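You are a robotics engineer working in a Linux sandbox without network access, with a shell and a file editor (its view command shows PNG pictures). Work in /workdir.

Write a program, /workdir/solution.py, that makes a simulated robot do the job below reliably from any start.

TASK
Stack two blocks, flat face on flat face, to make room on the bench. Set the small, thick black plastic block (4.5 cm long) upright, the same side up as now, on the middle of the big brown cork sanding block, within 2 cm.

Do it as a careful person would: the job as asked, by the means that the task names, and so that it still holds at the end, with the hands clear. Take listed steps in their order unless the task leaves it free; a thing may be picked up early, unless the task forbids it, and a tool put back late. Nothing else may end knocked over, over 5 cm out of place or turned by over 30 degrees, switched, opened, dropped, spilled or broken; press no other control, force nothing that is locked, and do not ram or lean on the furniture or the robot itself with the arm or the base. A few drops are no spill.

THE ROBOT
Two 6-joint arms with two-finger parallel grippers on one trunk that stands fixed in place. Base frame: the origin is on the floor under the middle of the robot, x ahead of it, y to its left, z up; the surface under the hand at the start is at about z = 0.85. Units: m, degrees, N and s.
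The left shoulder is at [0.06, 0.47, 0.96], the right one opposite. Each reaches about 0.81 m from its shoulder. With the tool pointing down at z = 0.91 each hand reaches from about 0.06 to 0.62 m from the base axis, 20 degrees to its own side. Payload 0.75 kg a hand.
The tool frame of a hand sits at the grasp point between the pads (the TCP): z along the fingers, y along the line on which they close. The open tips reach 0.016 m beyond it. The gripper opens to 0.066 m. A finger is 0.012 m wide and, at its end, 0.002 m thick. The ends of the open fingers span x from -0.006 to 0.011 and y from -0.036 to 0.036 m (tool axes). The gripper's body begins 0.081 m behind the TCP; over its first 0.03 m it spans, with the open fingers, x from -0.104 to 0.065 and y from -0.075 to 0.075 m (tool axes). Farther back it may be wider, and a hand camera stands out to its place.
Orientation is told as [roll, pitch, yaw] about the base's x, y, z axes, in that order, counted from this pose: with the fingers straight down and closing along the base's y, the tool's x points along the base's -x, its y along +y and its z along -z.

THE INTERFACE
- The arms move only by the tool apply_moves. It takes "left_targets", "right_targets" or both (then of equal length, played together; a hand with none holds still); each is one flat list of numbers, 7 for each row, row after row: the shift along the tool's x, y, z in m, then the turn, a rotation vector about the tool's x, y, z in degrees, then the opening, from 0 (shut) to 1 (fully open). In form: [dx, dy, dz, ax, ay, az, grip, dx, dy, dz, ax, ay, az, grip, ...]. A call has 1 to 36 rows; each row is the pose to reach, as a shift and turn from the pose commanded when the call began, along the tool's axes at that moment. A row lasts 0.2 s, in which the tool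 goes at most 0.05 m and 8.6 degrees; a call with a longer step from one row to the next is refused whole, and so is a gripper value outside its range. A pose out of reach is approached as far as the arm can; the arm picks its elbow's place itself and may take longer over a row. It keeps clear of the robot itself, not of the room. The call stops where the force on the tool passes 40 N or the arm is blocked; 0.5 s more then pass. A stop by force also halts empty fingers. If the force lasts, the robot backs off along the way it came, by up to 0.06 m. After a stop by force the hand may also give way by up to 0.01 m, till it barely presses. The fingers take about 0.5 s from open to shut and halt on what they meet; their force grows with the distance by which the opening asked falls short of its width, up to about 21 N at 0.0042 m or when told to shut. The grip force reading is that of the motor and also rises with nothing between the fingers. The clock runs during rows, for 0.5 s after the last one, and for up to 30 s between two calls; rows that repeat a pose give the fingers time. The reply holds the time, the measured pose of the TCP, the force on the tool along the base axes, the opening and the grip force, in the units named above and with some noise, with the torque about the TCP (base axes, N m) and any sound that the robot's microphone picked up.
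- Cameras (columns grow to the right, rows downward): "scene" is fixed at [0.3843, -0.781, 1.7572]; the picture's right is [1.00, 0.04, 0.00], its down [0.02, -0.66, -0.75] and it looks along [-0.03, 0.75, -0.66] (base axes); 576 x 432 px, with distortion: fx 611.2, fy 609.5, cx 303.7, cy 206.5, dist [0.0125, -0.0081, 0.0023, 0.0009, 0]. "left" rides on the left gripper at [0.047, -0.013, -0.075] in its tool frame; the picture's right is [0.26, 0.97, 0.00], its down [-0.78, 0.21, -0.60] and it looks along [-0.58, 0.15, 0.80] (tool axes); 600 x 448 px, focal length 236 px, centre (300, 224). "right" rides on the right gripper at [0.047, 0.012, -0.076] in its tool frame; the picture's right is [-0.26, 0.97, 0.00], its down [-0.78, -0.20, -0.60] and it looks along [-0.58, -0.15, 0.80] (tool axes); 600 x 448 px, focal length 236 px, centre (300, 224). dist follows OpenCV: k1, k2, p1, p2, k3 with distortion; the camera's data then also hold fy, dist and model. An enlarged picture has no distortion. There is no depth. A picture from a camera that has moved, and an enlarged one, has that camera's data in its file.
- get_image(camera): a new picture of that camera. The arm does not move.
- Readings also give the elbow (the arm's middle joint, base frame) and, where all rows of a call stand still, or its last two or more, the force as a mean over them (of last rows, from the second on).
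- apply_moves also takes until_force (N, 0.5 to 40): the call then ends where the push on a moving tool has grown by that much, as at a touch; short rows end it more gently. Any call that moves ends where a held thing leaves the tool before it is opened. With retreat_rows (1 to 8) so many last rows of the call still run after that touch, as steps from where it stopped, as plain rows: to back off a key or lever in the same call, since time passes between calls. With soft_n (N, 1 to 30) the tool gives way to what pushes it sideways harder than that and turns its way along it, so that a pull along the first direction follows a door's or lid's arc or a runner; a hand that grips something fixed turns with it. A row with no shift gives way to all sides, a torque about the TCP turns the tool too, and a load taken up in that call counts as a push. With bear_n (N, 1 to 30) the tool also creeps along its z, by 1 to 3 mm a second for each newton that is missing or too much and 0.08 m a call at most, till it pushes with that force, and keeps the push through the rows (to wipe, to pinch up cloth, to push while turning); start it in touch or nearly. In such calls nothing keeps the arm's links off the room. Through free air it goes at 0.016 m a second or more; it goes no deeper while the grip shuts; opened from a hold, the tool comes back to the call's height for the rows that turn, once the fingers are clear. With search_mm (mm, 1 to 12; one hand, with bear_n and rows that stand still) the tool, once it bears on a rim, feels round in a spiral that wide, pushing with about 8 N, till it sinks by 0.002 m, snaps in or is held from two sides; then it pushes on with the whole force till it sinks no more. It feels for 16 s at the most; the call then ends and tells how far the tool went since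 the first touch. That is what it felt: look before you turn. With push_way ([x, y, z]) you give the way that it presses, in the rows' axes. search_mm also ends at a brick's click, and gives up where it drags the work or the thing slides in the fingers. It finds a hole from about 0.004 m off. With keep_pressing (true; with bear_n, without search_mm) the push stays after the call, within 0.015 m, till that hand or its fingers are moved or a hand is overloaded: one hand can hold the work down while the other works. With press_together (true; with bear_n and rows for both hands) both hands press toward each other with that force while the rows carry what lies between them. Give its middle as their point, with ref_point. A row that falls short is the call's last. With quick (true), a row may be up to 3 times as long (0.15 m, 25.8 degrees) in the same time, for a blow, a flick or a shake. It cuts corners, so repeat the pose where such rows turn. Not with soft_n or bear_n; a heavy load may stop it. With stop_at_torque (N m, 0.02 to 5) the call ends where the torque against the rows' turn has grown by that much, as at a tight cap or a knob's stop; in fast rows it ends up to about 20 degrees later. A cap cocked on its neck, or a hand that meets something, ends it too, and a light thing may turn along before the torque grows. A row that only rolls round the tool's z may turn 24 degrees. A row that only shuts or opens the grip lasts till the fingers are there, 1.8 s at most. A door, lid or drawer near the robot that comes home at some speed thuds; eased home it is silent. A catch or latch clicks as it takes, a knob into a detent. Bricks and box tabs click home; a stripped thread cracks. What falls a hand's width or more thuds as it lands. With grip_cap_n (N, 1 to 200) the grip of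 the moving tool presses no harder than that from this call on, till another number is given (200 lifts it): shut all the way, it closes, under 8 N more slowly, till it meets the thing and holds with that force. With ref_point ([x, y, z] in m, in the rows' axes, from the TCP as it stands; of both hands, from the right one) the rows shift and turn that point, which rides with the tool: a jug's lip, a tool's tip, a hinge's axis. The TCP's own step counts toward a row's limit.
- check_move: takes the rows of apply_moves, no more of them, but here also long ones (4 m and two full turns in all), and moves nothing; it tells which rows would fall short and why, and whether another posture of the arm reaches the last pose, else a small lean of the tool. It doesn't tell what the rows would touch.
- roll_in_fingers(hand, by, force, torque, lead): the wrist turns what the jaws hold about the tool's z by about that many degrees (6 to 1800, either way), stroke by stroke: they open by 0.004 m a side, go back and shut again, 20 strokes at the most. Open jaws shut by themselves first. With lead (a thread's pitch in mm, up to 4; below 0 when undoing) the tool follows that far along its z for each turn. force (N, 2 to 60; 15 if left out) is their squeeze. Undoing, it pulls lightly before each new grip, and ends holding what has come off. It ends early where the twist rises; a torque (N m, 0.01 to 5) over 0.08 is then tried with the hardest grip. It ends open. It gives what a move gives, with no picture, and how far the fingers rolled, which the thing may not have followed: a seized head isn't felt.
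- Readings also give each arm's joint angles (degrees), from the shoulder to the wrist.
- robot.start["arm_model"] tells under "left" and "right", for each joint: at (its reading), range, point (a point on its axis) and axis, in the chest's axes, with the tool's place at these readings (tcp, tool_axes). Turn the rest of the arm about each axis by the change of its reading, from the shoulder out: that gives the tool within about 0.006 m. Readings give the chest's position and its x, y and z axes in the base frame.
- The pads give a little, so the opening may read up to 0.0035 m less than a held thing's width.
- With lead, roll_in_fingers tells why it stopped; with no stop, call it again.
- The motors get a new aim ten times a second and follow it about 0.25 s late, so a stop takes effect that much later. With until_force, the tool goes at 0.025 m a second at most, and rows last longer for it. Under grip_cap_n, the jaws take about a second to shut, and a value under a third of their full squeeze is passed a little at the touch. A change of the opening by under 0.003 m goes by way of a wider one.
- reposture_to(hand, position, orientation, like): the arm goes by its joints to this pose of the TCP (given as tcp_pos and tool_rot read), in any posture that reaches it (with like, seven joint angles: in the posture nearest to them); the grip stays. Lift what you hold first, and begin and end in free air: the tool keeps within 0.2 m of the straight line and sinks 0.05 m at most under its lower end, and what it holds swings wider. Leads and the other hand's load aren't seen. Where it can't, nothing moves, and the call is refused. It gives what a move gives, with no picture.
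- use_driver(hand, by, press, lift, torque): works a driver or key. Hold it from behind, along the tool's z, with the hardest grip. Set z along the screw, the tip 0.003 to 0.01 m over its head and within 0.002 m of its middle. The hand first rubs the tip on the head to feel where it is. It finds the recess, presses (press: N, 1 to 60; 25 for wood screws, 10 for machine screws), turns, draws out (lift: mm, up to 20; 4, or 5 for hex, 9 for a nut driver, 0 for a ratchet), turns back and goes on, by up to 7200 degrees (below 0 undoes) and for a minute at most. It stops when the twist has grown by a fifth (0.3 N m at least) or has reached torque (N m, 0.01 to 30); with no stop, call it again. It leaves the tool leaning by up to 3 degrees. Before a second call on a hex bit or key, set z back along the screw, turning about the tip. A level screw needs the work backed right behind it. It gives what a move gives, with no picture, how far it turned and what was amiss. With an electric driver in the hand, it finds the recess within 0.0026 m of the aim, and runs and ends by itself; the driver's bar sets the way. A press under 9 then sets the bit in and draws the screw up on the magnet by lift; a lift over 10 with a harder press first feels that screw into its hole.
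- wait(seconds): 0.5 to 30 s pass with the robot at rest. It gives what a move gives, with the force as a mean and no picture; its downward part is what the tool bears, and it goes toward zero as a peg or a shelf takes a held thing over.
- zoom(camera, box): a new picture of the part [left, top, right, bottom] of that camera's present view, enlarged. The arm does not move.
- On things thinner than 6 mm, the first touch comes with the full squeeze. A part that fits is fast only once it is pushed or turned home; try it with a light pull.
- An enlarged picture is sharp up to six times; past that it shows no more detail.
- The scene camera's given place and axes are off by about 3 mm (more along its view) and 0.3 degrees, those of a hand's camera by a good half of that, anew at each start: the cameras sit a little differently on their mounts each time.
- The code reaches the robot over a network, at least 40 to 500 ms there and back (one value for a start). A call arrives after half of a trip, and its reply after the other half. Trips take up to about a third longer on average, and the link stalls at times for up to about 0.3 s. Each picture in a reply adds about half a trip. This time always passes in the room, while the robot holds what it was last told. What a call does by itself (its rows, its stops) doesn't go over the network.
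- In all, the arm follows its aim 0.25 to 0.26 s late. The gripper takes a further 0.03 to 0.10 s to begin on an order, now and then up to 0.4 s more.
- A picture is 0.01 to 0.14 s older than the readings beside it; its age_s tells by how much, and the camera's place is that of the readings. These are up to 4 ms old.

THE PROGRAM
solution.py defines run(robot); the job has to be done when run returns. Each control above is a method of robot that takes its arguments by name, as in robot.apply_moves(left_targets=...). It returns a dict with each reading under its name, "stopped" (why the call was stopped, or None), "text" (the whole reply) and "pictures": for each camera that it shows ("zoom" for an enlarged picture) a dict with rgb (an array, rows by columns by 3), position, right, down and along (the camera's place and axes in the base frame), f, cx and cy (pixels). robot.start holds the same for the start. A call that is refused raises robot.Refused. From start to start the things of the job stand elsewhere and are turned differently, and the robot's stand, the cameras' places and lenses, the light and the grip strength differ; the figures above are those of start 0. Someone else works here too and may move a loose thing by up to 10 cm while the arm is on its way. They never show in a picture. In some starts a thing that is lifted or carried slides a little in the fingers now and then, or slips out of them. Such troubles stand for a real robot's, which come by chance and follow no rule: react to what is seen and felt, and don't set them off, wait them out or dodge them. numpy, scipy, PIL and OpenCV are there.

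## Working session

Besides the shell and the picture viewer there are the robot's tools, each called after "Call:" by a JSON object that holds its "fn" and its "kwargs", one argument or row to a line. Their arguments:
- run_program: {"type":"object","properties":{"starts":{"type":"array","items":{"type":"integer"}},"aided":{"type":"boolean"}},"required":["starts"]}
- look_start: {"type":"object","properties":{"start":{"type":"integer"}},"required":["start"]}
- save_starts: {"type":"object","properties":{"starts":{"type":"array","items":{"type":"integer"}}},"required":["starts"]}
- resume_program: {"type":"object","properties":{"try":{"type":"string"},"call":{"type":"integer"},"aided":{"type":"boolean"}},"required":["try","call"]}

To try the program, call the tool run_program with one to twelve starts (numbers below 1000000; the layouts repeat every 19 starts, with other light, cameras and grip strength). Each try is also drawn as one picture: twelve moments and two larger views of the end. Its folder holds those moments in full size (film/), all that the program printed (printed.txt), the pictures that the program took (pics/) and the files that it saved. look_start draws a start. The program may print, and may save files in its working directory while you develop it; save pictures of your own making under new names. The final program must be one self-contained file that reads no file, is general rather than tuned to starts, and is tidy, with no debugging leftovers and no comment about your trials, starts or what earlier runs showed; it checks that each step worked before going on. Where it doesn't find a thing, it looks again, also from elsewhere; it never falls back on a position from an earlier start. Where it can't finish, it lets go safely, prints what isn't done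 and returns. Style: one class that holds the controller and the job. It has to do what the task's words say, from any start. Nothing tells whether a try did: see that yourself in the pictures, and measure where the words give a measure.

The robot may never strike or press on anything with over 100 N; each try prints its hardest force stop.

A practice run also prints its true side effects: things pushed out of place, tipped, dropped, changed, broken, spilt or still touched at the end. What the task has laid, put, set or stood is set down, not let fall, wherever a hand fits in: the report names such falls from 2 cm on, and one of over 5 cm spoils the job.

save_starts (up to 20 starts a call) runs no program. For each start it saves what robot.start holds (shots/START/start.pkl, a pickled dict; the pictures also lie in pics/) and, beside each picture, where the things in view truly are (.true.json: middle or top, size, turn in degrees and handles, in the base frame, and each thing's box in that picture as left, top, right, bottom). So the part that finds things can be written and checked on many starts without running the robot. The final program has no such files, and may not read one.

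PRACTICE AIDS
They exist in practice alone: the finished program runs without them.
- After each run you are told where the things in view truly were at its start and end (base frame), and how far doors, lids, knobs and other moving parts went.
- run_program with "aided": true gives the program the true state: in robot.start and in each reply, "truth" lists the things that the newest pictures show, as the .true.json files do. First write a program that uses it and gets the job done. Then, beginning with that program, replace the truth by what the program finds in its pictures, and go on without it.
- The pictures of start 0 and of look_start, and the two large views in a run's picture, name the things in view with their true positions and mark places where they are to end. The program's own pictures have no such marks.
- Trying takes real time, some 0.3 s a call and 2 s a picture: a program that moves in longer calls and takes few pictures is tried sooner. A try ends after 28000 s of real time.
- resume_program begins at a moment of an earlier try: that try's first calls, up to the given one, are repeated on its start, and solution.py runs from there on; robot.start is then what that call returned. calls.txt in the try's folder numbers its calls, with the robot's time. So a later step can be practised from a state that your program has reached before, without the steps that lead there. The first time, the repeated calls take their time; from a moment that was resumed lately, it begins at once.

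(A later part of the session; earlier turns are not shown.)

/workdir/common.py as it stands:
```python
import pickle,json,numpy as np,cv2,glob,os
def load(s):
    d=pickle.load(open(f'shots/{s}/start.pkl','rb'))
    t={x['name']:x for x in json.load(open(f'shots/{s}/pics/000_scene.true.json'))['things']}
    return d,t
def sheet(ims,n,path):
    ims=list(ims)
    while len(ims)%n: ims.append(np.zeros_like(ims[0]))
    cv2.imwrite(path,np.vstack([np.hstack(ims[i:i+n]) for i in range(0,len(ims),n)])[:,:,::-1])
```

View /workdir/view/h0.png

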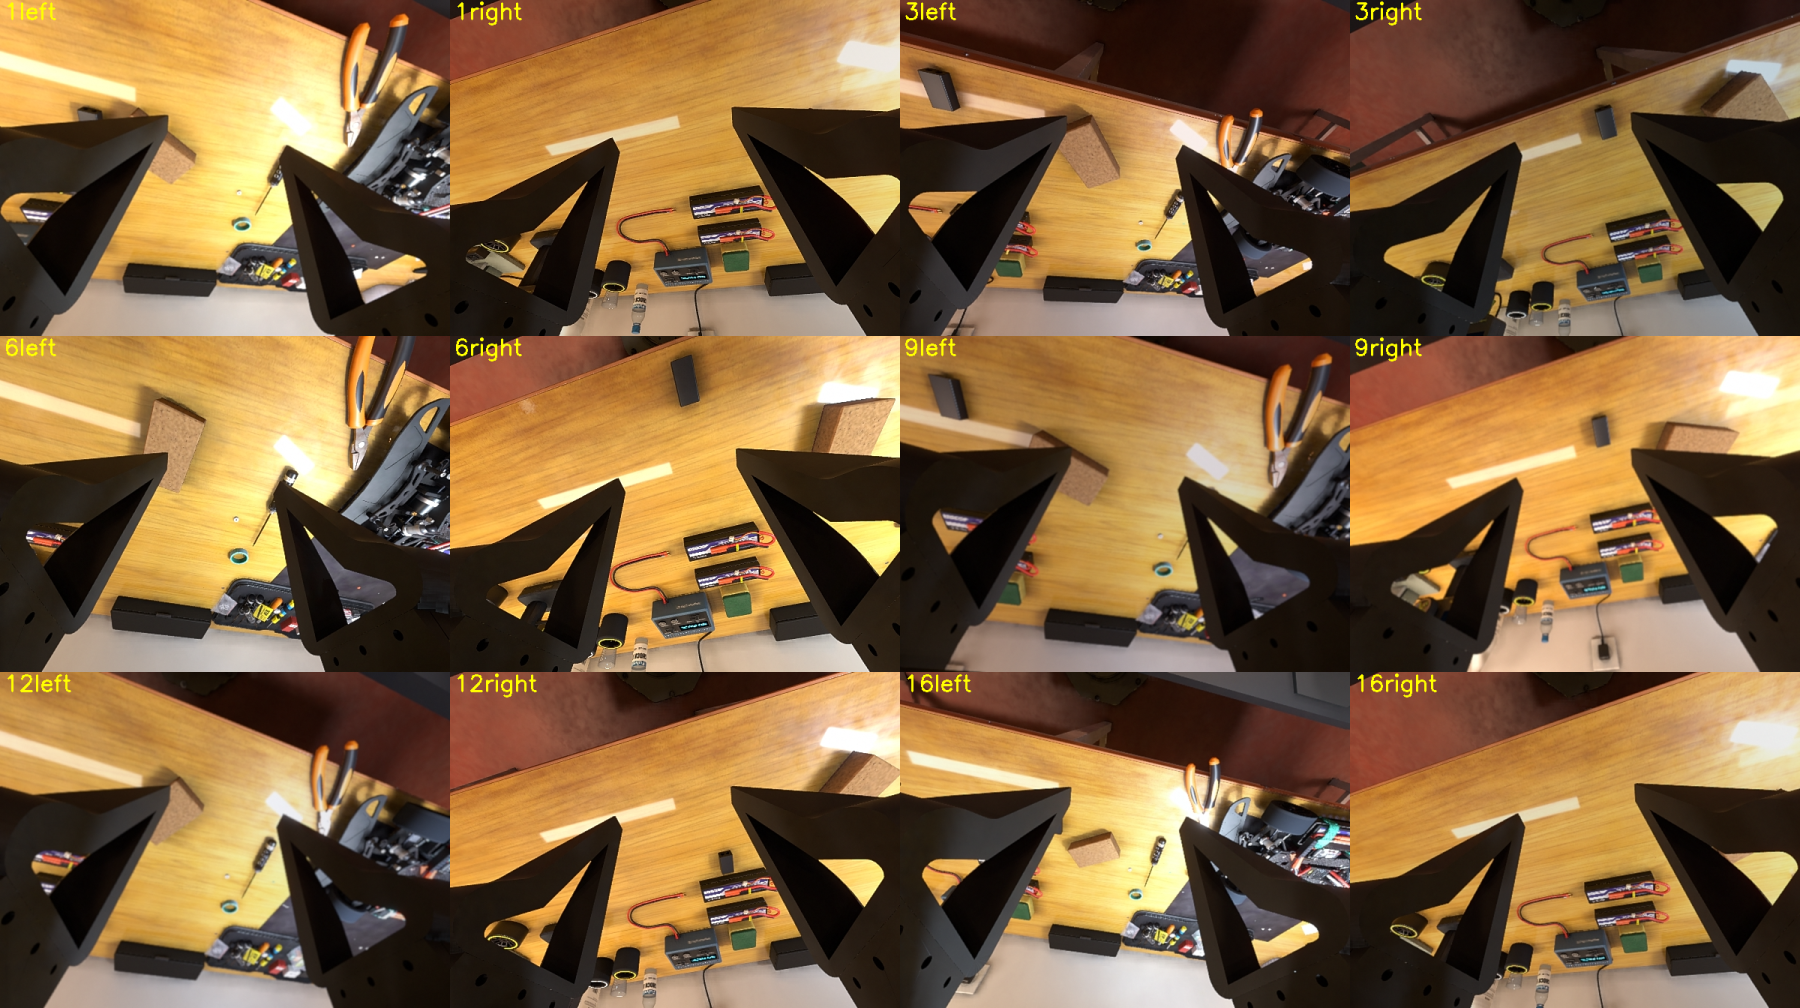

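```bash
cd /workdir; python -c "
from common import *
for s in range(19):
    d,t=load(s)
    a,b=[np.array(t[k]['centre'][:2]) for k in ('droop block','sanding block')]
    L,R=np.array([.06,.47]),np.array([.06,-.47]); n=np.linalg.norm
    print(s,'block L %.3f R %.3f  cork L %.3f R %.3f  d %.3f'%(n(a-L),n(a-R),n(b-L),n(b-R),n(a-b)), t['pliers']['centre'])
"
cat > solution.py <<'E'
import numpy as np
from scipy.spatial.transform import Rotation as Rot
D=np.diag([-1.,1,-1])
def pose(r,h): return np.array(r[h+'_tcp_pos']),Rot.from_euler('xyz',r[h+'_tool_rot'],degrees=True).as_matrix()@D
def run(robot):
    st={'r':robot.start}
    T={t['name']:t for t in robot.start['truth']} if isinstance(robot.start['truth'],list) else robot.start['truth']
    print(str(robot.start['truth'])[:600])
    b,c=T['droop block'],T['sanding block']
    z=robot.zoom(camera='scene',box=[342,274,438,346]); print(z.keys(),z['text'],{k:(v if k!='rgb' else v.shape) for k,v in z['pictures']['zoom'].items()})
    z=robot.zoom(camera='scene',box=[282,191,378,263])
    cmd={h:(pose(robot.start,h)[0],D.copy()) for h in ('left','right')}
    def go(h,p,R,g=1,step=.03,**kw):
        p0,R0=cmd[h]
        d=R0.T@(p-p0); w=Rot.from_matrix(R0.T@R).as_rotvec(degrees=True)
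        n=int(max(1,np.ceil(np.linalg.norm(d)/step),np.ceil(np.linalg.norm(w)/7)))
        rows=[]
        for i in range(1,n+1): rows+=[*(d*i/n),*(w*i/n),g]
        r=robot.apply_moves(**{h+'_targets':[float(x) for x in rows]},**kw)
        cmd[h]=(np.array(p),R); st['r']=r
        pm,Rm=pose(r,h)
        print(r['time'],h,'cmd',np.round(p,4),'err',np.round((pm-p)*1000,1),np.round(Rot.from_matrix(Rm@R.T).as_rotvec(degrees=True),1),'F',r[h+'_wrist_force'],r[h+'_finger_gap'],r[h+'_grasp_force'],r['stopped'],list(r.get('pictures',{})))
        return r
    def ori(yaw,tilt): return Rot.from_euler('yz',[-tilt,yaw],degrees=True).as_matrix()@D
    r=robot.check_move(left_targets=[-.4,-.3,0,0,0,0,1]); print(r)
    r=go('left',np.array([.25,.35,1.08]),D); print(r['text']); print(r.keys())
    go('right',np.array([.35,-.3,1.03]),D)
    B=np.array(b['centre']); R=ori(0,25)
    for h in (.12,.08,.05):
        go('right',B-R[:,2]*h+[0,0,.015],R)
        r=robot.get_image(camera='right')
    print(r['text'])
    robot.zoom(camera='right',box=[200,80,440,260])
    robot.get_image(camera='scene')
    p=B+[-.08,0,.05]
    go('right',p,R)
    for i in range(18):
        p=p-[0,0,.003]; r=go('right',p,R)
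        if abs(r['right_wrist_force'][2])>22: break
    robot.get_image(camera='right')
    robot.zoom(camera='scene',box=[280,240,440,360])
    for i in range(10):
        p=p+[0,0,.003]; r=go('right',p,R)
    go('right',p+[0,0,.1],R)
    for g in (.6,.35,0):
        go('right',p+[0,0,.1],R,g); robot.get_image(camera='right')
E
```

```text
0 block L 0.695 R 0.622  cork L 0.463 R 0.722  d 0.242 [0.346, 0.423, 0.857]
1 block L 0.633 R 0.575  cork L 0.574 R 0.655  d 0.091 [0.296, 0.323, 0.857]
2 block L 0.768 R 0.561  cork L 0.513 R 0.691  d 0.274 [0.346, 0.373, 0.857]
3 block L 0.640 R 0.518  cork L 0.521 R 0.706  d 0.203 [0.396, 0.373, 0.857]
4 block L 0.661 R 0.524  cork L 0.602 R 0.830  d 0.309 [0.396, 0.373, 0.857]
5 block L 0.787 R 0.493  cork L 0.521 R 0.621  d 0.276 [0.296, 0.323, 0.857]
6 block L 0.581 R 0.468  cork L 0.497 R 0.702  d 0.234 [0.296, 0.373, 0.857]
7 block L 0.620 R 0.563  cork L 0.473 R 0.634  d 0.149 [0.296, 0.323, 0.857]
8 block L 0.629 R 0.474  cork L 0.580 R 0.764  d 0.291 [0.346, 0.373, 0.857]
9 block L 0.661 R 0.458  cork L 0.569 R 0.613  d 0.161 [0.296, 0.323, 0.857]
10 block L 0.716 R 0.527  cork L 0.611 R 0.708  d 0.202 [0.396, 0.373, 0.857]
11 block L 0.760 R 0.600  cork L 0.513 R 0.684  d 0.255 [0.346, 0.373, 0.857]
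12 block L 0.686 R 0.661  cork L 0.498 R 0.750  d 0.204 [0.346, 0.423, 0.857]
13 block L 0.724 R 0.567  cork L 0.502 R 0.654  d 0.227 [0.296, 0.373, 0.857]
14 block L 0.744 R 0.626  cork L 0.510 R 0.744  d 0.259 [0.396, 0.423, 0.857]
15 block L 0.553 R 0.588  cork L 0.545 R 0.761  d 0.175 [0.346, 0.373, 0.857]
16 block L 0.571 R 0.678  cork L 0.552 R 0.783  d 0.106 [0.346, 0.373, 0.857]
17 block L 0.508 R 0.581  cork L 0.510 R 0.770  d 0.197 [0.346, 0.423, 0.857]
18 block L 0.612 R 0.675  cork L 0.445 R 0.669  d 0.174 [0.346, 0.373, 0.857]
```

Call:
{"fn": "run_program", "kwargs": {
  "starts": [0],
  "aided": true
}}

```text
start 0: the program ran to its end; ended at 45 s after 51 calls; force stops 0; side effects: none; picture: runs/002_start0/film.png
truly, at the start (base frame, m): droop block middle [0.52, -0.051, 0.858], turned -90.0 degrees; sanding block middle [0.407, 0.163, 0.865], turned -57.0 degrees; pliers handle middle [0.339, 0.392, 0.858], turned to 0.0 degrees (shut 0.0, open 32.0); truer switch middle [0.644, -0.646, 0.89], slid to 0.0 (shut 0.0, open 0.012); truing lever middle [0.675, -0.697, 1.005], turned to -0.0 degrees (shut 0.0, open 28.0); pliers middle [0.346, 0.423, 0.857], turned -153.0 degrees; yellow-ringed spare front wheel middle [0.61, -0.55, 0.867], turned -90.0 degrees; hex driver middle [0.539, 0.367, 0.859], turned 1.0 degrees; truer arbor middle [0.683, -0.72, 0.92], turned to -0.0 degrees (shut 0.0, open 360.0); pack C connector middle [0.606, -0.011, 0.879], turned to -0.0 degrees (shut 0.0, open 40.0); battery pack middle [0.606, 0.003, 0.869], turned -90.0 degrees; tyre truer middle [0.7, -0.72, 0.91], turned -90.0 degrees; right body post middle [0.386, 0.505, 0.909], turned to -0.0 degrees (shut -90.0, open 90.0);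 radio transmitter middle [0.66, -0.418, 0.966], turned -90.0 degrees; transmitter power switch middle [0.657, -0.383, 1.042], slid to 0.0 (shut 0.0, open 0.008); charging lead plug middle [0.615, -0.123, 0.853], turned 0.0 degrees
truly, at the end (base frame, m): droop block middle [0.52, -0.051, 0.858], turned -90.0 degrees; sanding block middle [0.407, 0.163, 0.865], turned -57.0 degrees; pack C connector middle [0.606, -0.011, 0.879], turned to -0.0 degrees (shut 0.0, open 40.0); battery pack middle [0.606, 0.003, 0.869], turned -90.0 degrees; charging lead plug middle [0.615, -0.123, 0.853], turned 0.0 degrees; pliers handle middle [0.339, 0.392, 0.858], turned to 0.0 degrees (shut 0.0, open 32.0); pliers middle [0.346, 0.423, 0.857], turned -153.0 degrees; right body post middle [0.386, 0.505, 0.909], turned to -0.0 degrees (shut -90.0, open 90.0); pack D connector middle [0.706, -0.011, 0.879], turned to -0.0 degrees (shut 0.0, open 40.0); front wheel middle [0.328, 0.553, 0.896], turned -86.0 degrees; battery pack middle [0.706, 0.003, 0.869], turned -90.0 degrees; black charging lead middle [0.676, -0.209, 0.854]; red charging lead middle [0.673, -0.215, 0.853]; hex driver middle [0.539, 0.367, 0.859], turned 1.0 degrees; right front battery strap middle [0.349, 0.64, 0.895], turned -90.0 degrees; charger mode switch middle [0.794, -0.101, 0.904], slid to 0.0 (shut 0.0, open 0.014)
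truly, parts that move: pliers handle turns from 0 (shut) to 32 (open) degrees: 0 at the start, 0 to 0 on the way, 0 at the end; truer switch slides from 0 (shut) to 12 (open) mm: 0 at the start, 0 to 0 on the way, 0 at the end; truing lever turns from 0 (shut) to 28 (open) degrees: -0 at the start, -0 to -0 on the way, -0 at the end; truer arbor turns from 0 (shut) to 360 (open) degrees: -0 at the start, -0 to -0 on the way, -0 at the end; pack C connector turns from 0 (shut) to 40 (open) degrees: -0 at the start, -0 to -0 on the way, -0 at the end; right body post turns from -90 (shut) to 90 (open) degrees: -0 at the start, -0 to -0 on the way, -0 at the end; transmitter power switch slides from 0 (shut) to 8 (open) mm: 0 at the start, 0 to 0 on the way, 0 at the end; pack A connector turns from 0 (shut) to 40 (open) degrees: -0 at the start, -0 to -0 on the way, -0 at the end
4  -0.051  0.875] err [-2.6  0.1  4.1] [-0.1  1.7 -0.1] F [2.6, 3.2, 3.8] 0.0661 0.0 None []
24.7 right cmd [ 0.44  -0.051  0.872] err [-2.5  0.4  5.2] [ 0.   1.6 -0.1] F [3.0, 5.0, 5.6] 0.0661 0.1 None []
25.6 right cmd [ 0.44  -0.051  0.869] err [-2.7  0.1  6.7] [ 0.1  1.5 -0.1] F [3.4, 4.3, 5.4] 0.0661 0.0 None []
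26.4 right cmd [ 0.44  -0.051  0.866] err [-2.6  0.   7.7] [ 0.2  1.5 -0. ] F [2.3, 3.0, 7.2] 0.0661 0.0 None []
27.3 right cmd [ 0.44  -0.051  0.863] err [-2.5  0.4  8.8] [ 0.2  1.4 -0. ] F [2.1, 4.1, 7.6] 0.0654 0.1 None []
28.2 right cmd [ 0.44  -0.051  0.86 ] err [-2.4  0.9 11.8] [0.3 1.3 0.1] F [2.3, 3.3, 11.3] 0.065 0.0 None []
29.1 right cmd [ 0.44  -0.051  0.857] err [-2.3  1.4 14.7] [0.4 1.  0.3] F [3.3, 5.7, 15.1] 0.0643 0.1 None []
29.9 right cmd [ 0.44  -0.051  0.854] err [-2.3  1.7 17.6] [0.4 0.9 0.4] F [1.4, 4.7, 18.2] 0.064 0.0 None []
31.4 right cmd [ 0.44  -0.051  0.857] err [-2.3  1.6 14.6] [0.4 0.9 0.4] F [-2.9, -2.8, 13.9] 0.0638 0.2 None []
32.3 right cmd [ 0.44  -0.051  0.86 ] err [-2.3  1.3 11.7] [0.4 0.9 0.4] F [-3.7, -6.3, 9.5] 0.0646 0.1 None []
33.2 right cmd [ 0.44  -0.051  0.863] err [-2.4  0.9  8.8] [0.3 0.9 0.3] F [-4.1, -4.8, 6.5] 0.0653 0.1 None []
34.1 right cmd [ 0.44  -0.051  0.866] err [-2.7  0.2  5.9] [0.2 1.1 0.1] F [-10.2, -15.0, 1.0] 0.0661 0.0 None []
35.0 right cmd [ 0.44  -0.051  0.869] err [-3.3 -0.3  3.1] [ 0.   1.4 -0.1] F [-8.0, -11.2, -0.2] 0.0661 0.0 None []
35.8 right cmd [ 0.44  -0.051  0.872] err [-4.1 -1.   0.2] [-0.3  1.6 -0.1] F [-9.1, -13.2, -1.9] 0.0661 0.1 None []
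36.7 right cmd [ 0.44  -0.051  0.875] err [-4.2 -1.4 -1.9] [-0.6  1.8 -0. ] F [-11.3, -15.5, -2.7] 0.0661 0.0 None []
37.7 right cmd [ 0.44  -0.051  0.878] err [-4.8 -2.4 -4.6] [-0.8  2.  -0.1] F [-9.0, -13.6, -2.6] 0.0661 0.1 None []
38.6 right cmd [ 0.44  -0.051  0.881] err [-4.5 -2.  -5.6] [-0.9  2.1 -0.1] F [-9.1, -12.2, -2.2] 0.0661 0.0 None []
39.5 right cmd [ 0.44  -0.051  0.884] err [-4.9 -2.5 -8.8] [-1.1  2.3  0. ] F [-7.4, -9.5, -3.8] 0.0661 0.0 None []
41.0 right cmd [ 0.44  -0.051  0.984] err [ -0.9  -1.3 -21.4] [-2.1  3.  -0. ] F [-0.9, -0.3, -7.6] 0.0661 0.0 None []
42.1 right cmd [ 0.44  -0.051  0.984] err [ -0.4  -1.  -18.7] [-2.   3.  -0.1] F [-2.1, -2.7, -8.0] 0.04 0.1 None []
43.4 right cmd [ 0.44  -0.051  0.984] err [ -0.6  -0.9 -18.1] [-1.9  2.9 -0. ] F [0.3, 0.5, -7.6] 0.0232 0.2 None []
44.7 right cmd [ 0.44  -0.051  0.984] err [ -0.5  -0.9 -17.4] [-1.9  2.9 -0. ] F [3.3, 5.1, -3.8] 0.0003 16.7 None []
```

```bash
cd /workdir; cut -c1-700 runs/002_start0/printed.txt | head -90; ls runs/002_start0 runs/002_start0/pics; head -5 runs/002_start0/calls.txt | cut -c1-300
```

```text
[{'name': 'droop block', 'centre': [0.52, -0.051, 0.858], 'size': [0.024, 0.045, 0.016], 'yaw': -90.0, 'tilt': 0, 'foot_top_z': [0.85, 0.866]}, {'name': 'sanding block', 'centre': [0.407, 0.163, 0.865], 'size': [0.11, 0.062, 0.03], 'yaw': -57.0, 'tilt': 0, 'foot_top_z': [0.85, 0.88]}, {'name': 'pliers handle', 'centre': [0.339, 0.392, 0.858], 'moves': 'turns', 'axis': [0.0, 0.0, 1.0], 'pivot': [0.388, 0.434, 0.857], 'now': 0.0, 'shut_open': [0.0, 32.0]}, {'name': 'truer switch', 'centre': [0.644, -0.646, 0.89], 'handles': [[0.644, -0.646, 0.891]], 'moves': 'slides', 'axis': [0.0, -1.0, 0.0], '
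dict_keys(['stopped', 'text', '6.01 times; it has an f, cx and cy of its own', 'truth', 'pictures']) 6.01 times; it has an f, cx and cy of its own {'position': array([ 0.3843, -0.781 ,  1.7572]), 'right': array([0.9993, 0.0363, 0.    ]), 'down': array([ 0.0241, -0.6626, -0.7486]), 'along': array([-0.0272,  0.7481, -0.663 ]), 'f': 3672.6, 'cx': -229.6, 'cy': -404.7, 'age_s': 0.126, 'rgb': (435, 576, 3)}
{'stopped': None, 'text': 'left hand would fall short: row 1 (row 1: the arm is stretched; short by 0.373 m and 0.0 degrees; no clear posture reaches the last pose from here)', 'left hand would fall short': 'row 1 (row 1: the arm is stretched; short by 0.373 m and 0.0 degrees; no clear posture reaches the last pose from here)', 'truth': [{'name': 'droop block', 'centre': [0.52, -0.051, 0.858], 'size': [0.024, 0.045, 0.016], 'yaw': -90.0, 'tilt': 0, 'foot_top_z': [0.85, 0.866]}, {'name': 'sanding block', 'centre': [0.407, 0.163, 0.865], 'size': [0.11, 0.062, 0.03], 'yaw': -57.0, 'tilt': 0, 'foot_top_z': [0.85, 0.88]}, {'name': 'pliers handle', 'centre': [0.339, 0.392, 0.858], 'moves': 'turns'
3.1 left cmd [0.25 0.35 1.08] err [ 2.5 -1.5  1.7] [ 0.1  0.2 -0.1] F [9.9, -8.5, 5.6] 0.0659 0.0 None []
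time: 3.1
left_tcp_pos: [0.2525, 0.3485, 1.0817]
left_tool_rot: [0.1, 0.2, -0.1]
left_wrist_force: [9.9, -8.5, 5.6]
left_wrist_torque: [-0.14, -0.3, 0.03]
left_finger_gap: 0.0659
left_grasp_force: 0.0
left_joint angles: [32.3, -24.6, 0.0, 110.0, 0.0, 94.8, 32.1]
left_elbow: [-0.0005, 0.5086, 1.2574]
right_tcp_pos: [0.3538, -0.6839, 1.0241]
right_tool_rot: [1.2, 1.8, -0.1]
right_wrist_force: [1.0, -0.8, 0.7]
right_wrist_torque: [0.0, 0.18, -0.03]
right_finger_gap: 0.0661
right_grasp_force: 0.0
right_joint angles: [-36.0, 2.5, 0.0, 93.9, -0.1, 85.7, -35.9]
right_elbow: [0.1187, -0.5135, 1.2588]
left joints allow a turn about the tool's z of: [200.0, -140.0]
chest position: [0.0001, 0.0001, 0.9599]
chest axes: [[1.0, 0.0, 0.0], [0.0, 1.0, 0.0], [0.0, 0.0, 1.0]]
dict_keys(['stopped', 'text', 'time', 'left_tcp_pos', 'left_tool_rot', 'left_wrist_force', 'left_wrist_torque', 'left_finger_gap', 'left_grasp_force', 'left_joint angles', 'left_elbow', 'right_tcp_pos', 'right_tool_rot', 'right_wrist_force', 'right_wrist_torque', 'right_finger_gap', 'right_grasp_force', 'right_joint angles', 'right_elbow', "left joints allow a turn about the tool's z of", 'chest position', 'chest axes', 'truth', 'pictures'])
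6.4 right cmd [ 0.35 -0.3   1.03] err [-0.4 -4.1  5.5] [ 0.2  1.2 -0. ] F [-10.8, -6.3, -7.0] 0.0661 0.0 None []
9.2 right cmd [ 0.4693 -0.051   0.9818] err [ 0.7 -2.1  1.4] [-0.2  1.9  0. ] F [-15.9, -22.0, -6.4] 0.0661 0.0 None []
10.6 right cmd [ 0.4862 -0.051   0.9455] err [-1.6  0.7  6.6] [0.2 1.7 0.2] F [1.4, 3.7, 5.7] 0.0661 0.1 None []
11.8 right cmd [ 0.4989 -0.051   0.9183] err [-3.  1.  6.] [0.2 1.7 0.2] F [1.2, 1.3, 5.3] 0.0661 0.0 None []
taken
13.7 right cmd [ 0.44  -0.051  0.908] err [ -1.6  -1.8 -16.2] [-1.8  3.  -0.2] F [14.5, 20.1, -1.5] 0.0661 0.2 None []
14.6 right cmd [ 0.44  -0.051  0.905] err [ -2.3  -2.1 -14.5] [-1.7  2.8 -0.2] F [13.7, 19.1, -0.5] 0.0661 0.1 None []
15.5 right cmd [ 0.44  -0.051  0.902] err [ -2.4  -1.4 -12. ] [-1.5  2.7 -0.1] F [13.9, 18.0, -0.6] 0.0661 0.1 None []
16.4 right cmd [ 0.44  -0.051  0.899] err [ -2.6  -1.6 -10.6] [-1.4  2.7 -0.1] F [13.1, 17.1, 0.1] 0.0661 0.0 None []
17.3 right cmd [ 0.44  -0.051  0.896] err [-2.3 -1.5 -9.6] [-1.2  2.5 -0.1] F [12.2, 16.4, 0.5] 0.0661 0.1 None []
18.2 right cmd [ 0.44  -0.051  0.893] err [-2.5 -1.5 -7.4] [-1.1  2.4 -0.1] F [10.3, 12.4, 0.9] 0.0661 0.1 None []
19.3 right cmd [ 0.44  -0.051  0.89 ] err [-2.7 -1.3 -5. ] [-0.9  2.3 -0.1] F [9.3, 11.6, 1.5] 0.0661 0.0 None []
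20.2 right cmd [ 0.44  -0.051  0.887] err [-2.4 -0.6 -2.7] [-0.6  2.1 -0.1] F [8.0, 10.3, 3.3] 0.0661 0.0 None []
21.1 right cmd [ 0.44  -0.051  0.884] err [-2.7 -1.  -1.8] [-0.6  2.1 -0.1] F [7.2, 9.3, 2.9] 0.0661 0.2 None []
22.0 right cmd [ 0.44  -0.051  0.881] err [-2.7 -0.3  0.4] [-0.4  1.9 -0.2] F [6.1, 8.2, 3.8] 0.0661 0.0 None []
22.9 right cmd [ 0.44  -0.051  0.878] err [-2.7  0.4  3.2] [-0.2  1.8 -0.1] F [4.3, 7.0, 4.4] 0.0661 0.0 None []
23.8 right cmd [ 0.44  -0.051  0.875] err [-2.6  0.1  4.1] [-0.1  1.7 -0.1] F [2.6, 3.2, 3.8] 0.0661 0.0 None []
24.7 right cmd [ 0.44  -0.051  0.872] err [-2.5  0.4  5.2] [ 0.   1.6 -0.1] F [3.0, 5.0, 5.6] 0.0661 0.1 None []
25.6 right cmd [ 0.44  -0.051  0.869] err [-2.7  0.1  6.7] [ 0.1  1.5 -0.1] F [3.4, 4.3, 5.4] 0.0661 0.0 None []
26.4 right cmd [ 0.44  -0.051  0.866] err [-2.6  0.   7.7] [ 0.2  1.5 -0. ] F [2.3, 3.0, 7.2] 0.0661 0.0 None []
27.3 right cmd [ 0.44  -0.051  0.863] err [-2.5  0.4  8.8] [ 0.2  1.4 -0. ] F [2.1, 4.1, 7.6] 0.0654 0.1 None []
28.2 right cmd [ 0.44  -0.051  0.86 ] err [-2.4  0.9 11.8] [0.3 1.3 0.1] F [2.3, 3.3, 11.3] 0.065 0.0 None []
29.1 right cmd [ 0.44  -0.051  0.857] err [-2.3  1.4 14.7] [0.4 1.  0.3] F [3.3, 5.7, 15.1] 0.0643 0.1 None []
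29.9 right cmd [ 0.44  -0.051  0.854] err [-2.3  1.7 17.6] [0.4 0.9 0.4] F [1.4, 4.7, 18.2] 0.064 0.0 None []
31.4 right cmd [ 0.44  -0.051  0.857] err [-2.3  1.6 14.6] [0.4 0.9 0.4] F [-2.9, -2.8, 13.9] 0.0638 0.2 None []
32.3 right cmd [ 0.44  -0.051  0.86 ] err [-2.3  1.3 11.7] [0.4 0.9 0.4] F [-3.7, -6.3, 9.5] 0.0646 0.1 None []
33.2 right cmd [ 0.44  -0.051  0.863] err [-2.4  0.9  8.8] [0.3 0.9 0.3] F [-4.1, -4.8, 6.5] 0.0653 0.1 None []
34.1 right cmd [ 0.44  -0.051  0.866] err [-2.7  0.2  5.9] [0.2 1.1 0.1] F [-10.2, -15.0, 1.0] 0.0661 0.0 None []
35.0 right cmd [ 0.44  -0.051  0.869] err [-3.3 -0.3  3.1] [ 0.   1.4 -0.1] F [-8.0, -11.2, -0.2] 0.0661 0.0 None []
35.8 right cmd [ 0.44  -0.051  0.872] err [-4.1 -1.   0.2] [-0.3  1.6 -0.1] F [-9.1, -13.2, -1.9] 0.0661 0.1 None []
36.7 right cmd [ 0.44  -0.051  0.875] err [-4.2 -1.4 -1.9] [-0.6  1.8 -0. ] F [-11.3, -15.5, -2.7] 0.0661 0.0 None []
37.7 right cmd [ 0.44  -0.051  0.878] err [-4.8 -2.4 -4.6] [-0.8  2.  -0.1] F [-9.0, -13.6, -2.6] 0.0661 0.1 None []
38.6 right cmd [ 0.44  -0.051  0.881] err [-4.5 -2.  -5.6] [-0.9  2.1 -0.1] F [-9.1, -12.2, -2.2] 0.0661 0.0 None []
39.5 right cmd [ 0.44  -0.051  0.884] err [-4.9 -2.5 -8.8] [-1.1  2.3  0. ] F [-7.4, -9.5, -3.8] 0.0661 0.0 None []
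41.0 right cmd [ 0.44  -0.051  0.984] err [ -0.9  -1.3 -21.4] [-2.1  3.  -0. ] F [-0.9, -0.3, -7.6] 0.0661 0.0 None []
42.1 right cmd [ 0.44  -0.051  0.984] err [ -0.4  -1.  -18.7] [-2.   3.  -0.1] F [-2.1, -2.7, -8.0] 0.04 0.1 None []
43.4 right cmd [ 0.44  -0.051  0.984] err [ -0.6  -0.9 -18.1] [-1.9  2.9 -0. ] F [0.3, 0.5, -7.6] 0.0232 0.2 None []
44.7 right cmd [ 0.44  -0.051  0.984] err [ -0.5  -0.9 -17.4] [-1.9  2.9 -0. ] F [3.3, 5.1, -3.8] 0.0003 16.7 None []
runs/002_start0:
calls.txt
film
film.png
pics
printed.txt
solution.py

runs/002_start0/pics:
000_left.json
000_left.png
000_right.json
000_right.png
000_scene.json
000_scene.png
001_zoom.json
001_zoom.png
002_zoom.json
002_zoom.png
008_right.json
008_right.png
010_right.json
010_right.png
013_right.json
013_right.png
014_zoom.json
014_zoom.png
015_scene.json
015_scene.png
038_right.json
038_right.png
039_zoom.json
039_zoom.png
054_right.json
054_right.png
056_right.json
056_right.png
059_right.json
059_right.png
1 0.1 s zoom
2 0.4 s zoom
3 0.7 s check_move
4 3.1 s apply_moves
5 6.4 s apply_moves
```

View /workdir/runs/002_start0/film.png

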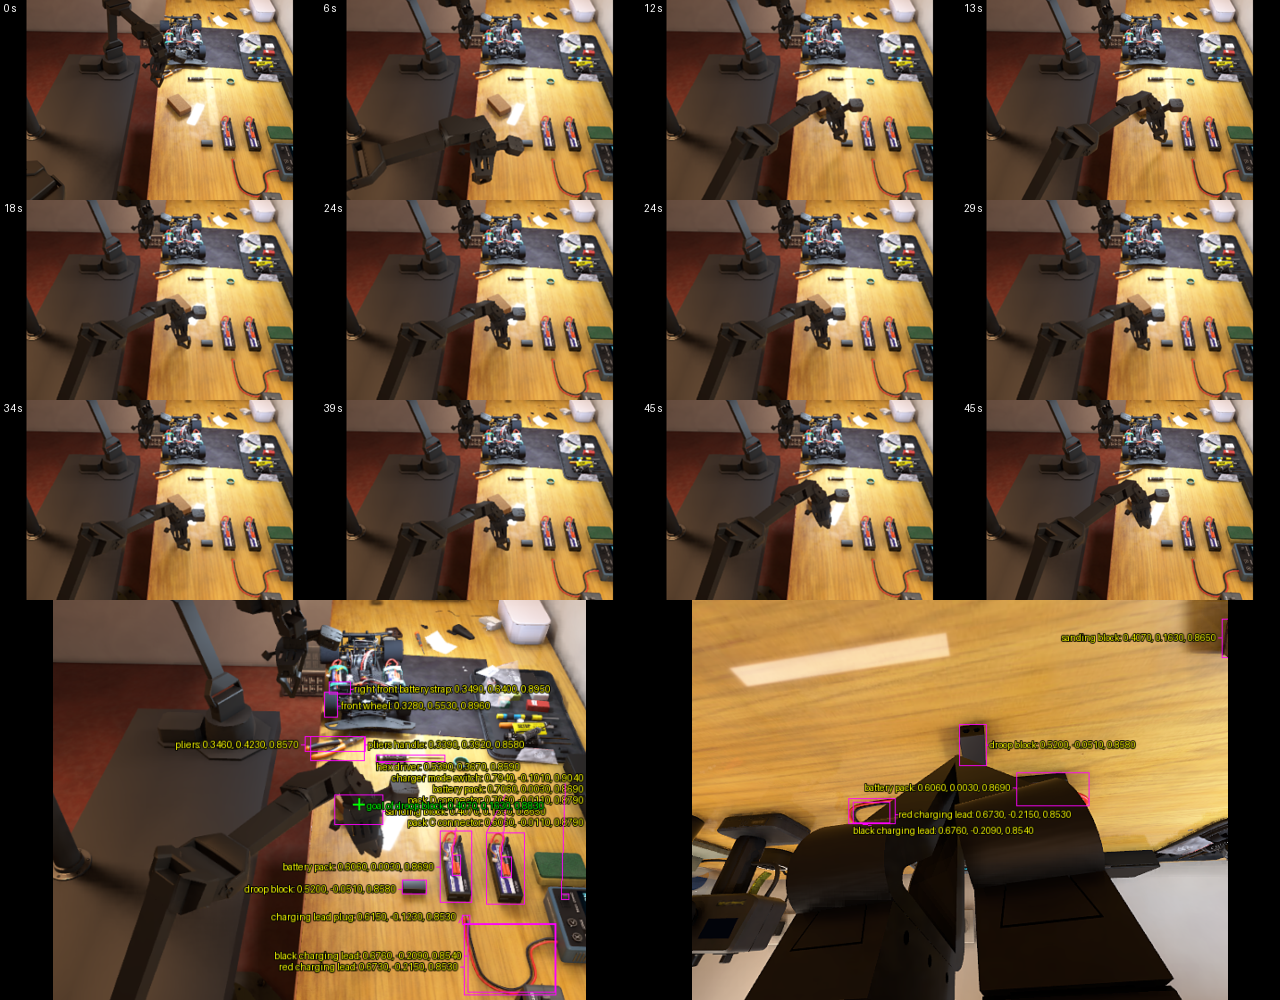

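```bash
cd /workdir; cat >> common.py <<'E'
def pic(path):
    d=json.load(open(path[:-4]+'.json'))
    d={k:(np.array(v,float) if isinstance(v,list) else v) for k,v in d.items()}
    d['rgb']=cv2.imread(path)[:,:,::-1].copy(); return d
def fit(im,w=600,h=448):
    s=min(w/im.shape[1],h/im.shape[0]); im=cv2.resize(im,(int(im.shape[1]*s),int(im.shape[0]*s)),interpolation=cv2.INTER_AREA)
    o=np.zeros((h,w,3),np.uint8); o[:im.shape[0],:im.shape[1]]=im; return o
def gam(im,g=.6): return (255*(im/255.)**g).astype(np.uint8)
E
python -c "
from common import *
fs=['001_zoom','002_zoom','008_right','010_right','013_right','014_zoom','038_right','039_zoom','056_right']
sheet([fit(gam(pic(f'runs/002_start0/pics/{f}.png')['rgb'],.75)) for f in fs],3,'view/a.png')"; cat runs/002_start0/pics/01[34]*.json
```

```text
{"position": [0.423, -0.0379, 0.9734], "right": [0.2331, 0.967, 0.1025], "down": [0.4777, -0.2057, 0.8541], "along": [0.847, -0.1501, -0.5099], "f": 236.0, "cx": 300.0, "cy": 224.0, "age_s": 0.117}{"position": [0.423, -0.038, 0.9733], "right": [0.2331, 0.9671, 0.1024], "down": [0.4778, -0.2056, 0.8541], "along": [0.847, -0.1502, -0.51], "f": 587.4, "cx": 250.2, "cy": 358.4, "age_s": 0.116}
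```

View /workdir/view/a.png

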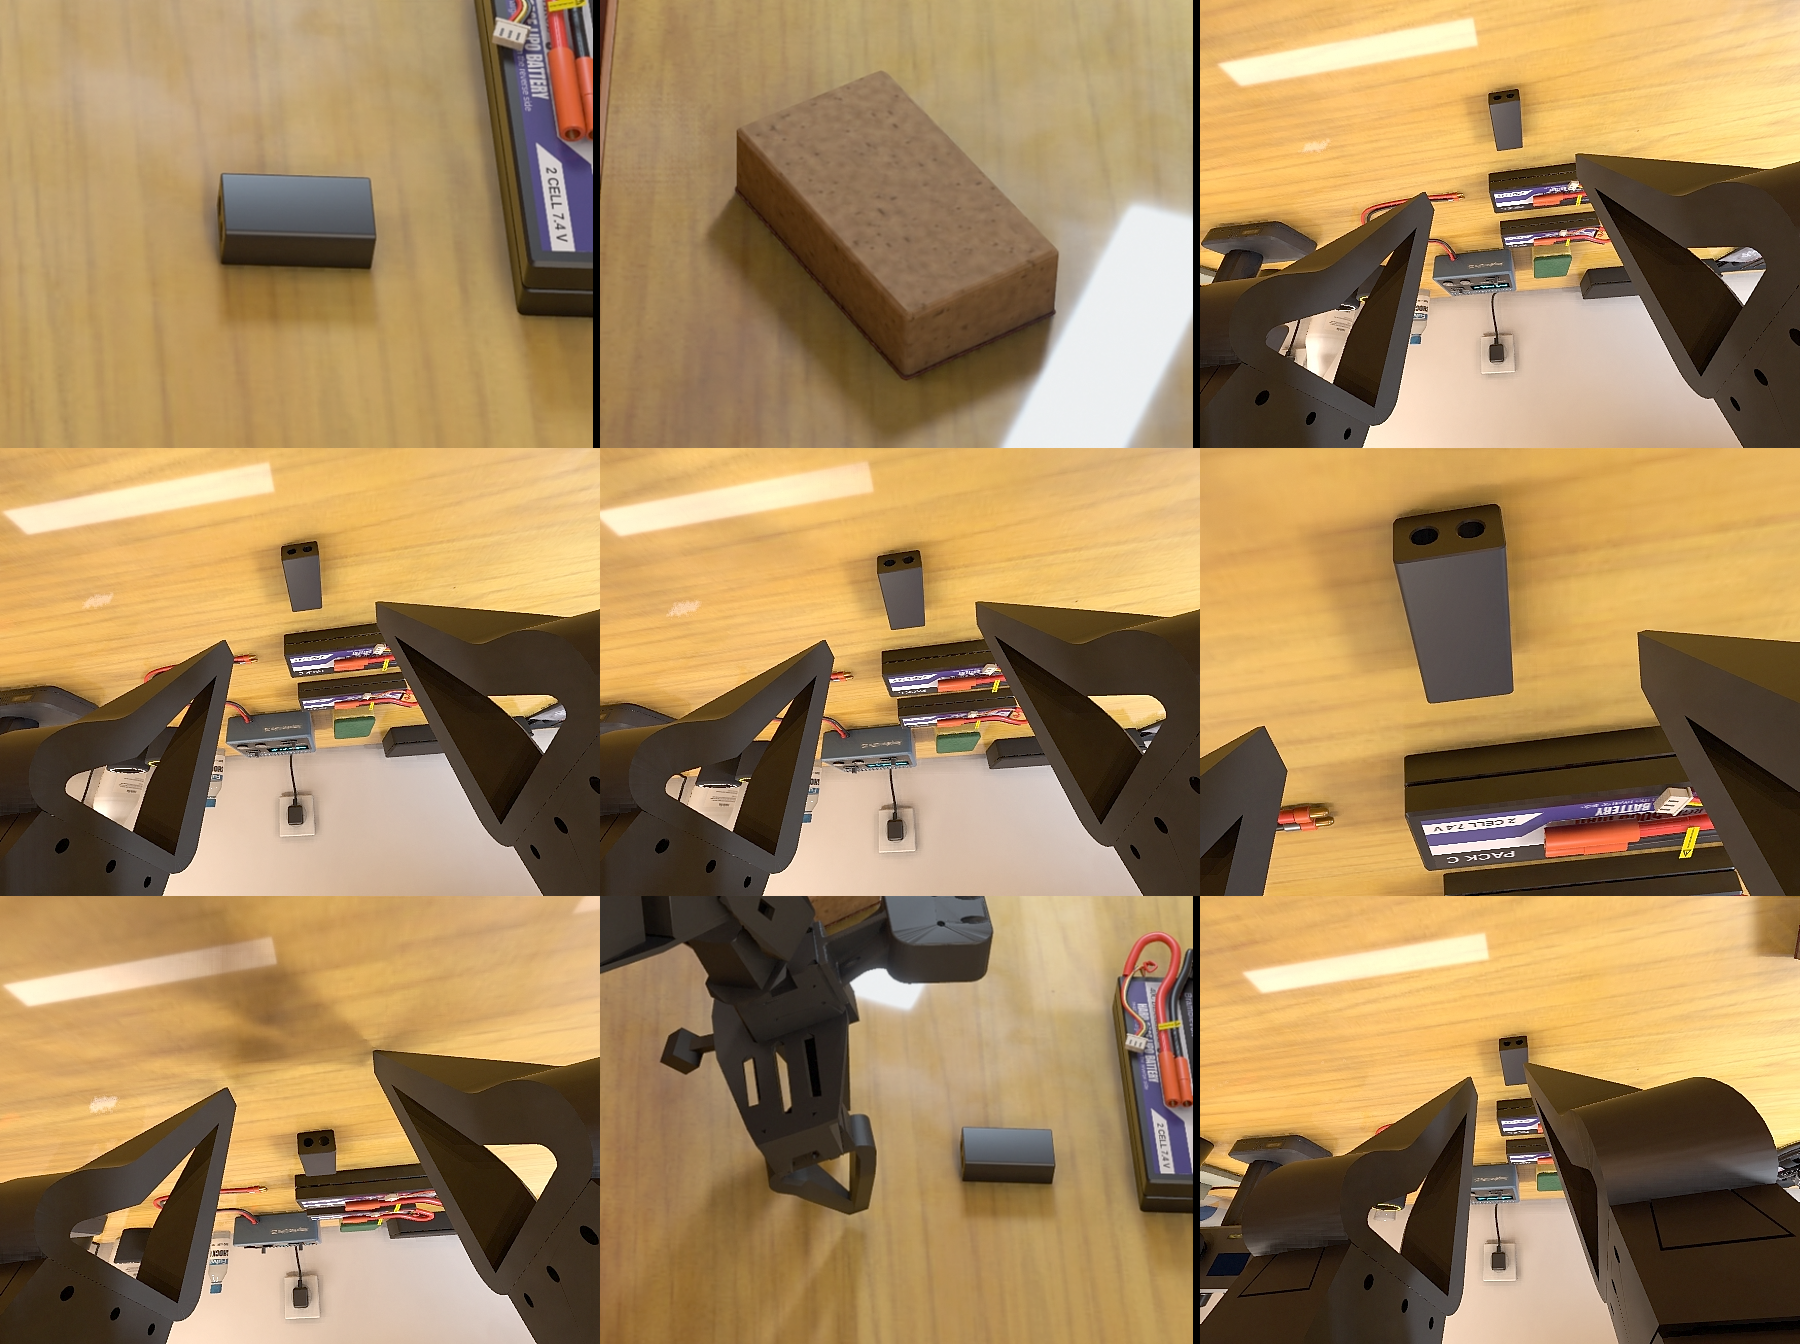

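```bash
cd /workdir; cat > solution.py <<'E'
import numpy as np, pickle
from scipy.spatial.transform import Rotation as Rot
D=np.diag([-1.,1,-1])
def pose(r,h): return np.array(r[h+'_tcp_pos']),Rot.from_euler('xyz',r[h+'_tool_rot'],degrees=True).as_matrix()@D
def run(robot):
    T={t['name']:t for t in robot.start['truth']}
    b,c=T['droop block'],T['sanding block']
    cmd={}; log=[]
    S=robot.start['pictures']['scene']
    def zoomat(p,rad):
        d=np.array(p)-S['position']; z=d@S['along']; u=S['cx']+S['f']*(d@S['right'])/z; v=S['cy']+S['f']*(d@S['down'])/z
        w=S['f']*rad/z
        try: robot.zoom(camera='scene',box=[int(max(0,u-w)),int(max(0,v-w*.75)),int(min(576,u+w)),int(min(432,v+w*.75))])
        except robot.Refused as e: print('refused',e)
    def rec(h,r,kind): log.append(dict(h=h,kind=kind,cmd=cmd[h],r={k:v for k,v in r.items() if k not in('pictures','text')}))
    def go(h,p,R,g=1,step=.03,**kw):
        p0,R0=cmd[h]
        d=R0.T@(p-p0); w=Rot.from_matrix(R0.T@R).as_rotvec(degrees=True)
        n=int(max(1,np.ceil(np.linalg.norm(d)/step),np.ceil(np.linalg.norm(w)/7)))
        rows=[]
        for i in range(1,n+1): rows+=[*(d*i/n),*(w*i/n),g]
        r=robot.apply_moves(**{h+'_targets':[float(x) for x in rows]},**kw)
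        cmd[h]=(np.array(p),R); rec(h,r,'move')
        if r['stopped']: print(r['stopped'])
        return r
    def ori(yaw,tilt): return Rot.from_euler('yz',[-tilt,yaw],degrees=True).as_matrix()@D
    for h,s in (('left',1),('right',-1)):
        p=pose(robot.start,h)[0]+[0,0,.02]
        r=robot.reposture_to(hand=h,position=[float(x) for x in p],orientation=[0,0,0],like=robot.start[h+'_joint angles'])
        cmd[h]=(p,D); rec(h,r,'rep'); print(r['time'],p,r[h+'_tcp_pos'],r[h+'_tool_rot'],r['stopped'])
        go(h,np.array([.25,.38*s,1.08]),D)
    robot.get_image(camera='scene')
    zoomat(b['centre'],.07); zoomat(c['centre'],.11)
    rng=np.random.default_rng(int(b['centre'][0]*1000))
    for h,s in (('left',1),('right',-1)):
        go(h,np.array([.35,.2*s,1.05]),ori(40,70)); robot.get_image(camera=h)
        for yaw in (0,-90*s):
            p=np.array([.38,.08*s,.95]); go(h,p,ori(yaw,0)); zoomat(p+[0,0,.04],.13)
        B=np.array((c if h=='left' else b)['centre'])
        for yaw,tilt,ht in ((0,25,.1),(-40*s,25,.1),(-40*s,25,.05),(0,25,.05)):
            R=ori(yaw,tilt); go(h,B-R[:,2]*ht+[0,0,.03],R); robot.wait(seconds=.5); robot.get_image(camera=h)
            if h=='right': robot.zoom(camera=h,box=[180,40,420,220])
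        go(h,np.array([.38,.08*s,1.0]),D)
        for i in range(14):
            a=np.radians(rng.uniform(35,65)); rr=rng.uniform(.45,.62)
            p=np.array([.06+rr*np.cos(a),s*(.47-rr*np.sin(a)),rng.uniform(.95,1.02)])
            R=ori(-s*rng.uniform(0,70),rng.uniform(20,35) if rr>.53 else rng.uniform(0,30))
            go(h,p,R,step=.02)
            if i%4==0:
                rec(h,robot.wait(seconds=1),'wait'); rec(h,robot.wait(seconds=3),'wait')
        go(h,np.array([.25,.38*s,1.08]),D)
    pickle.dump(dict(log=log,model=robot.start['arm_model']),open('log.pkl','wb'))
E
```

```text
(no output)
```

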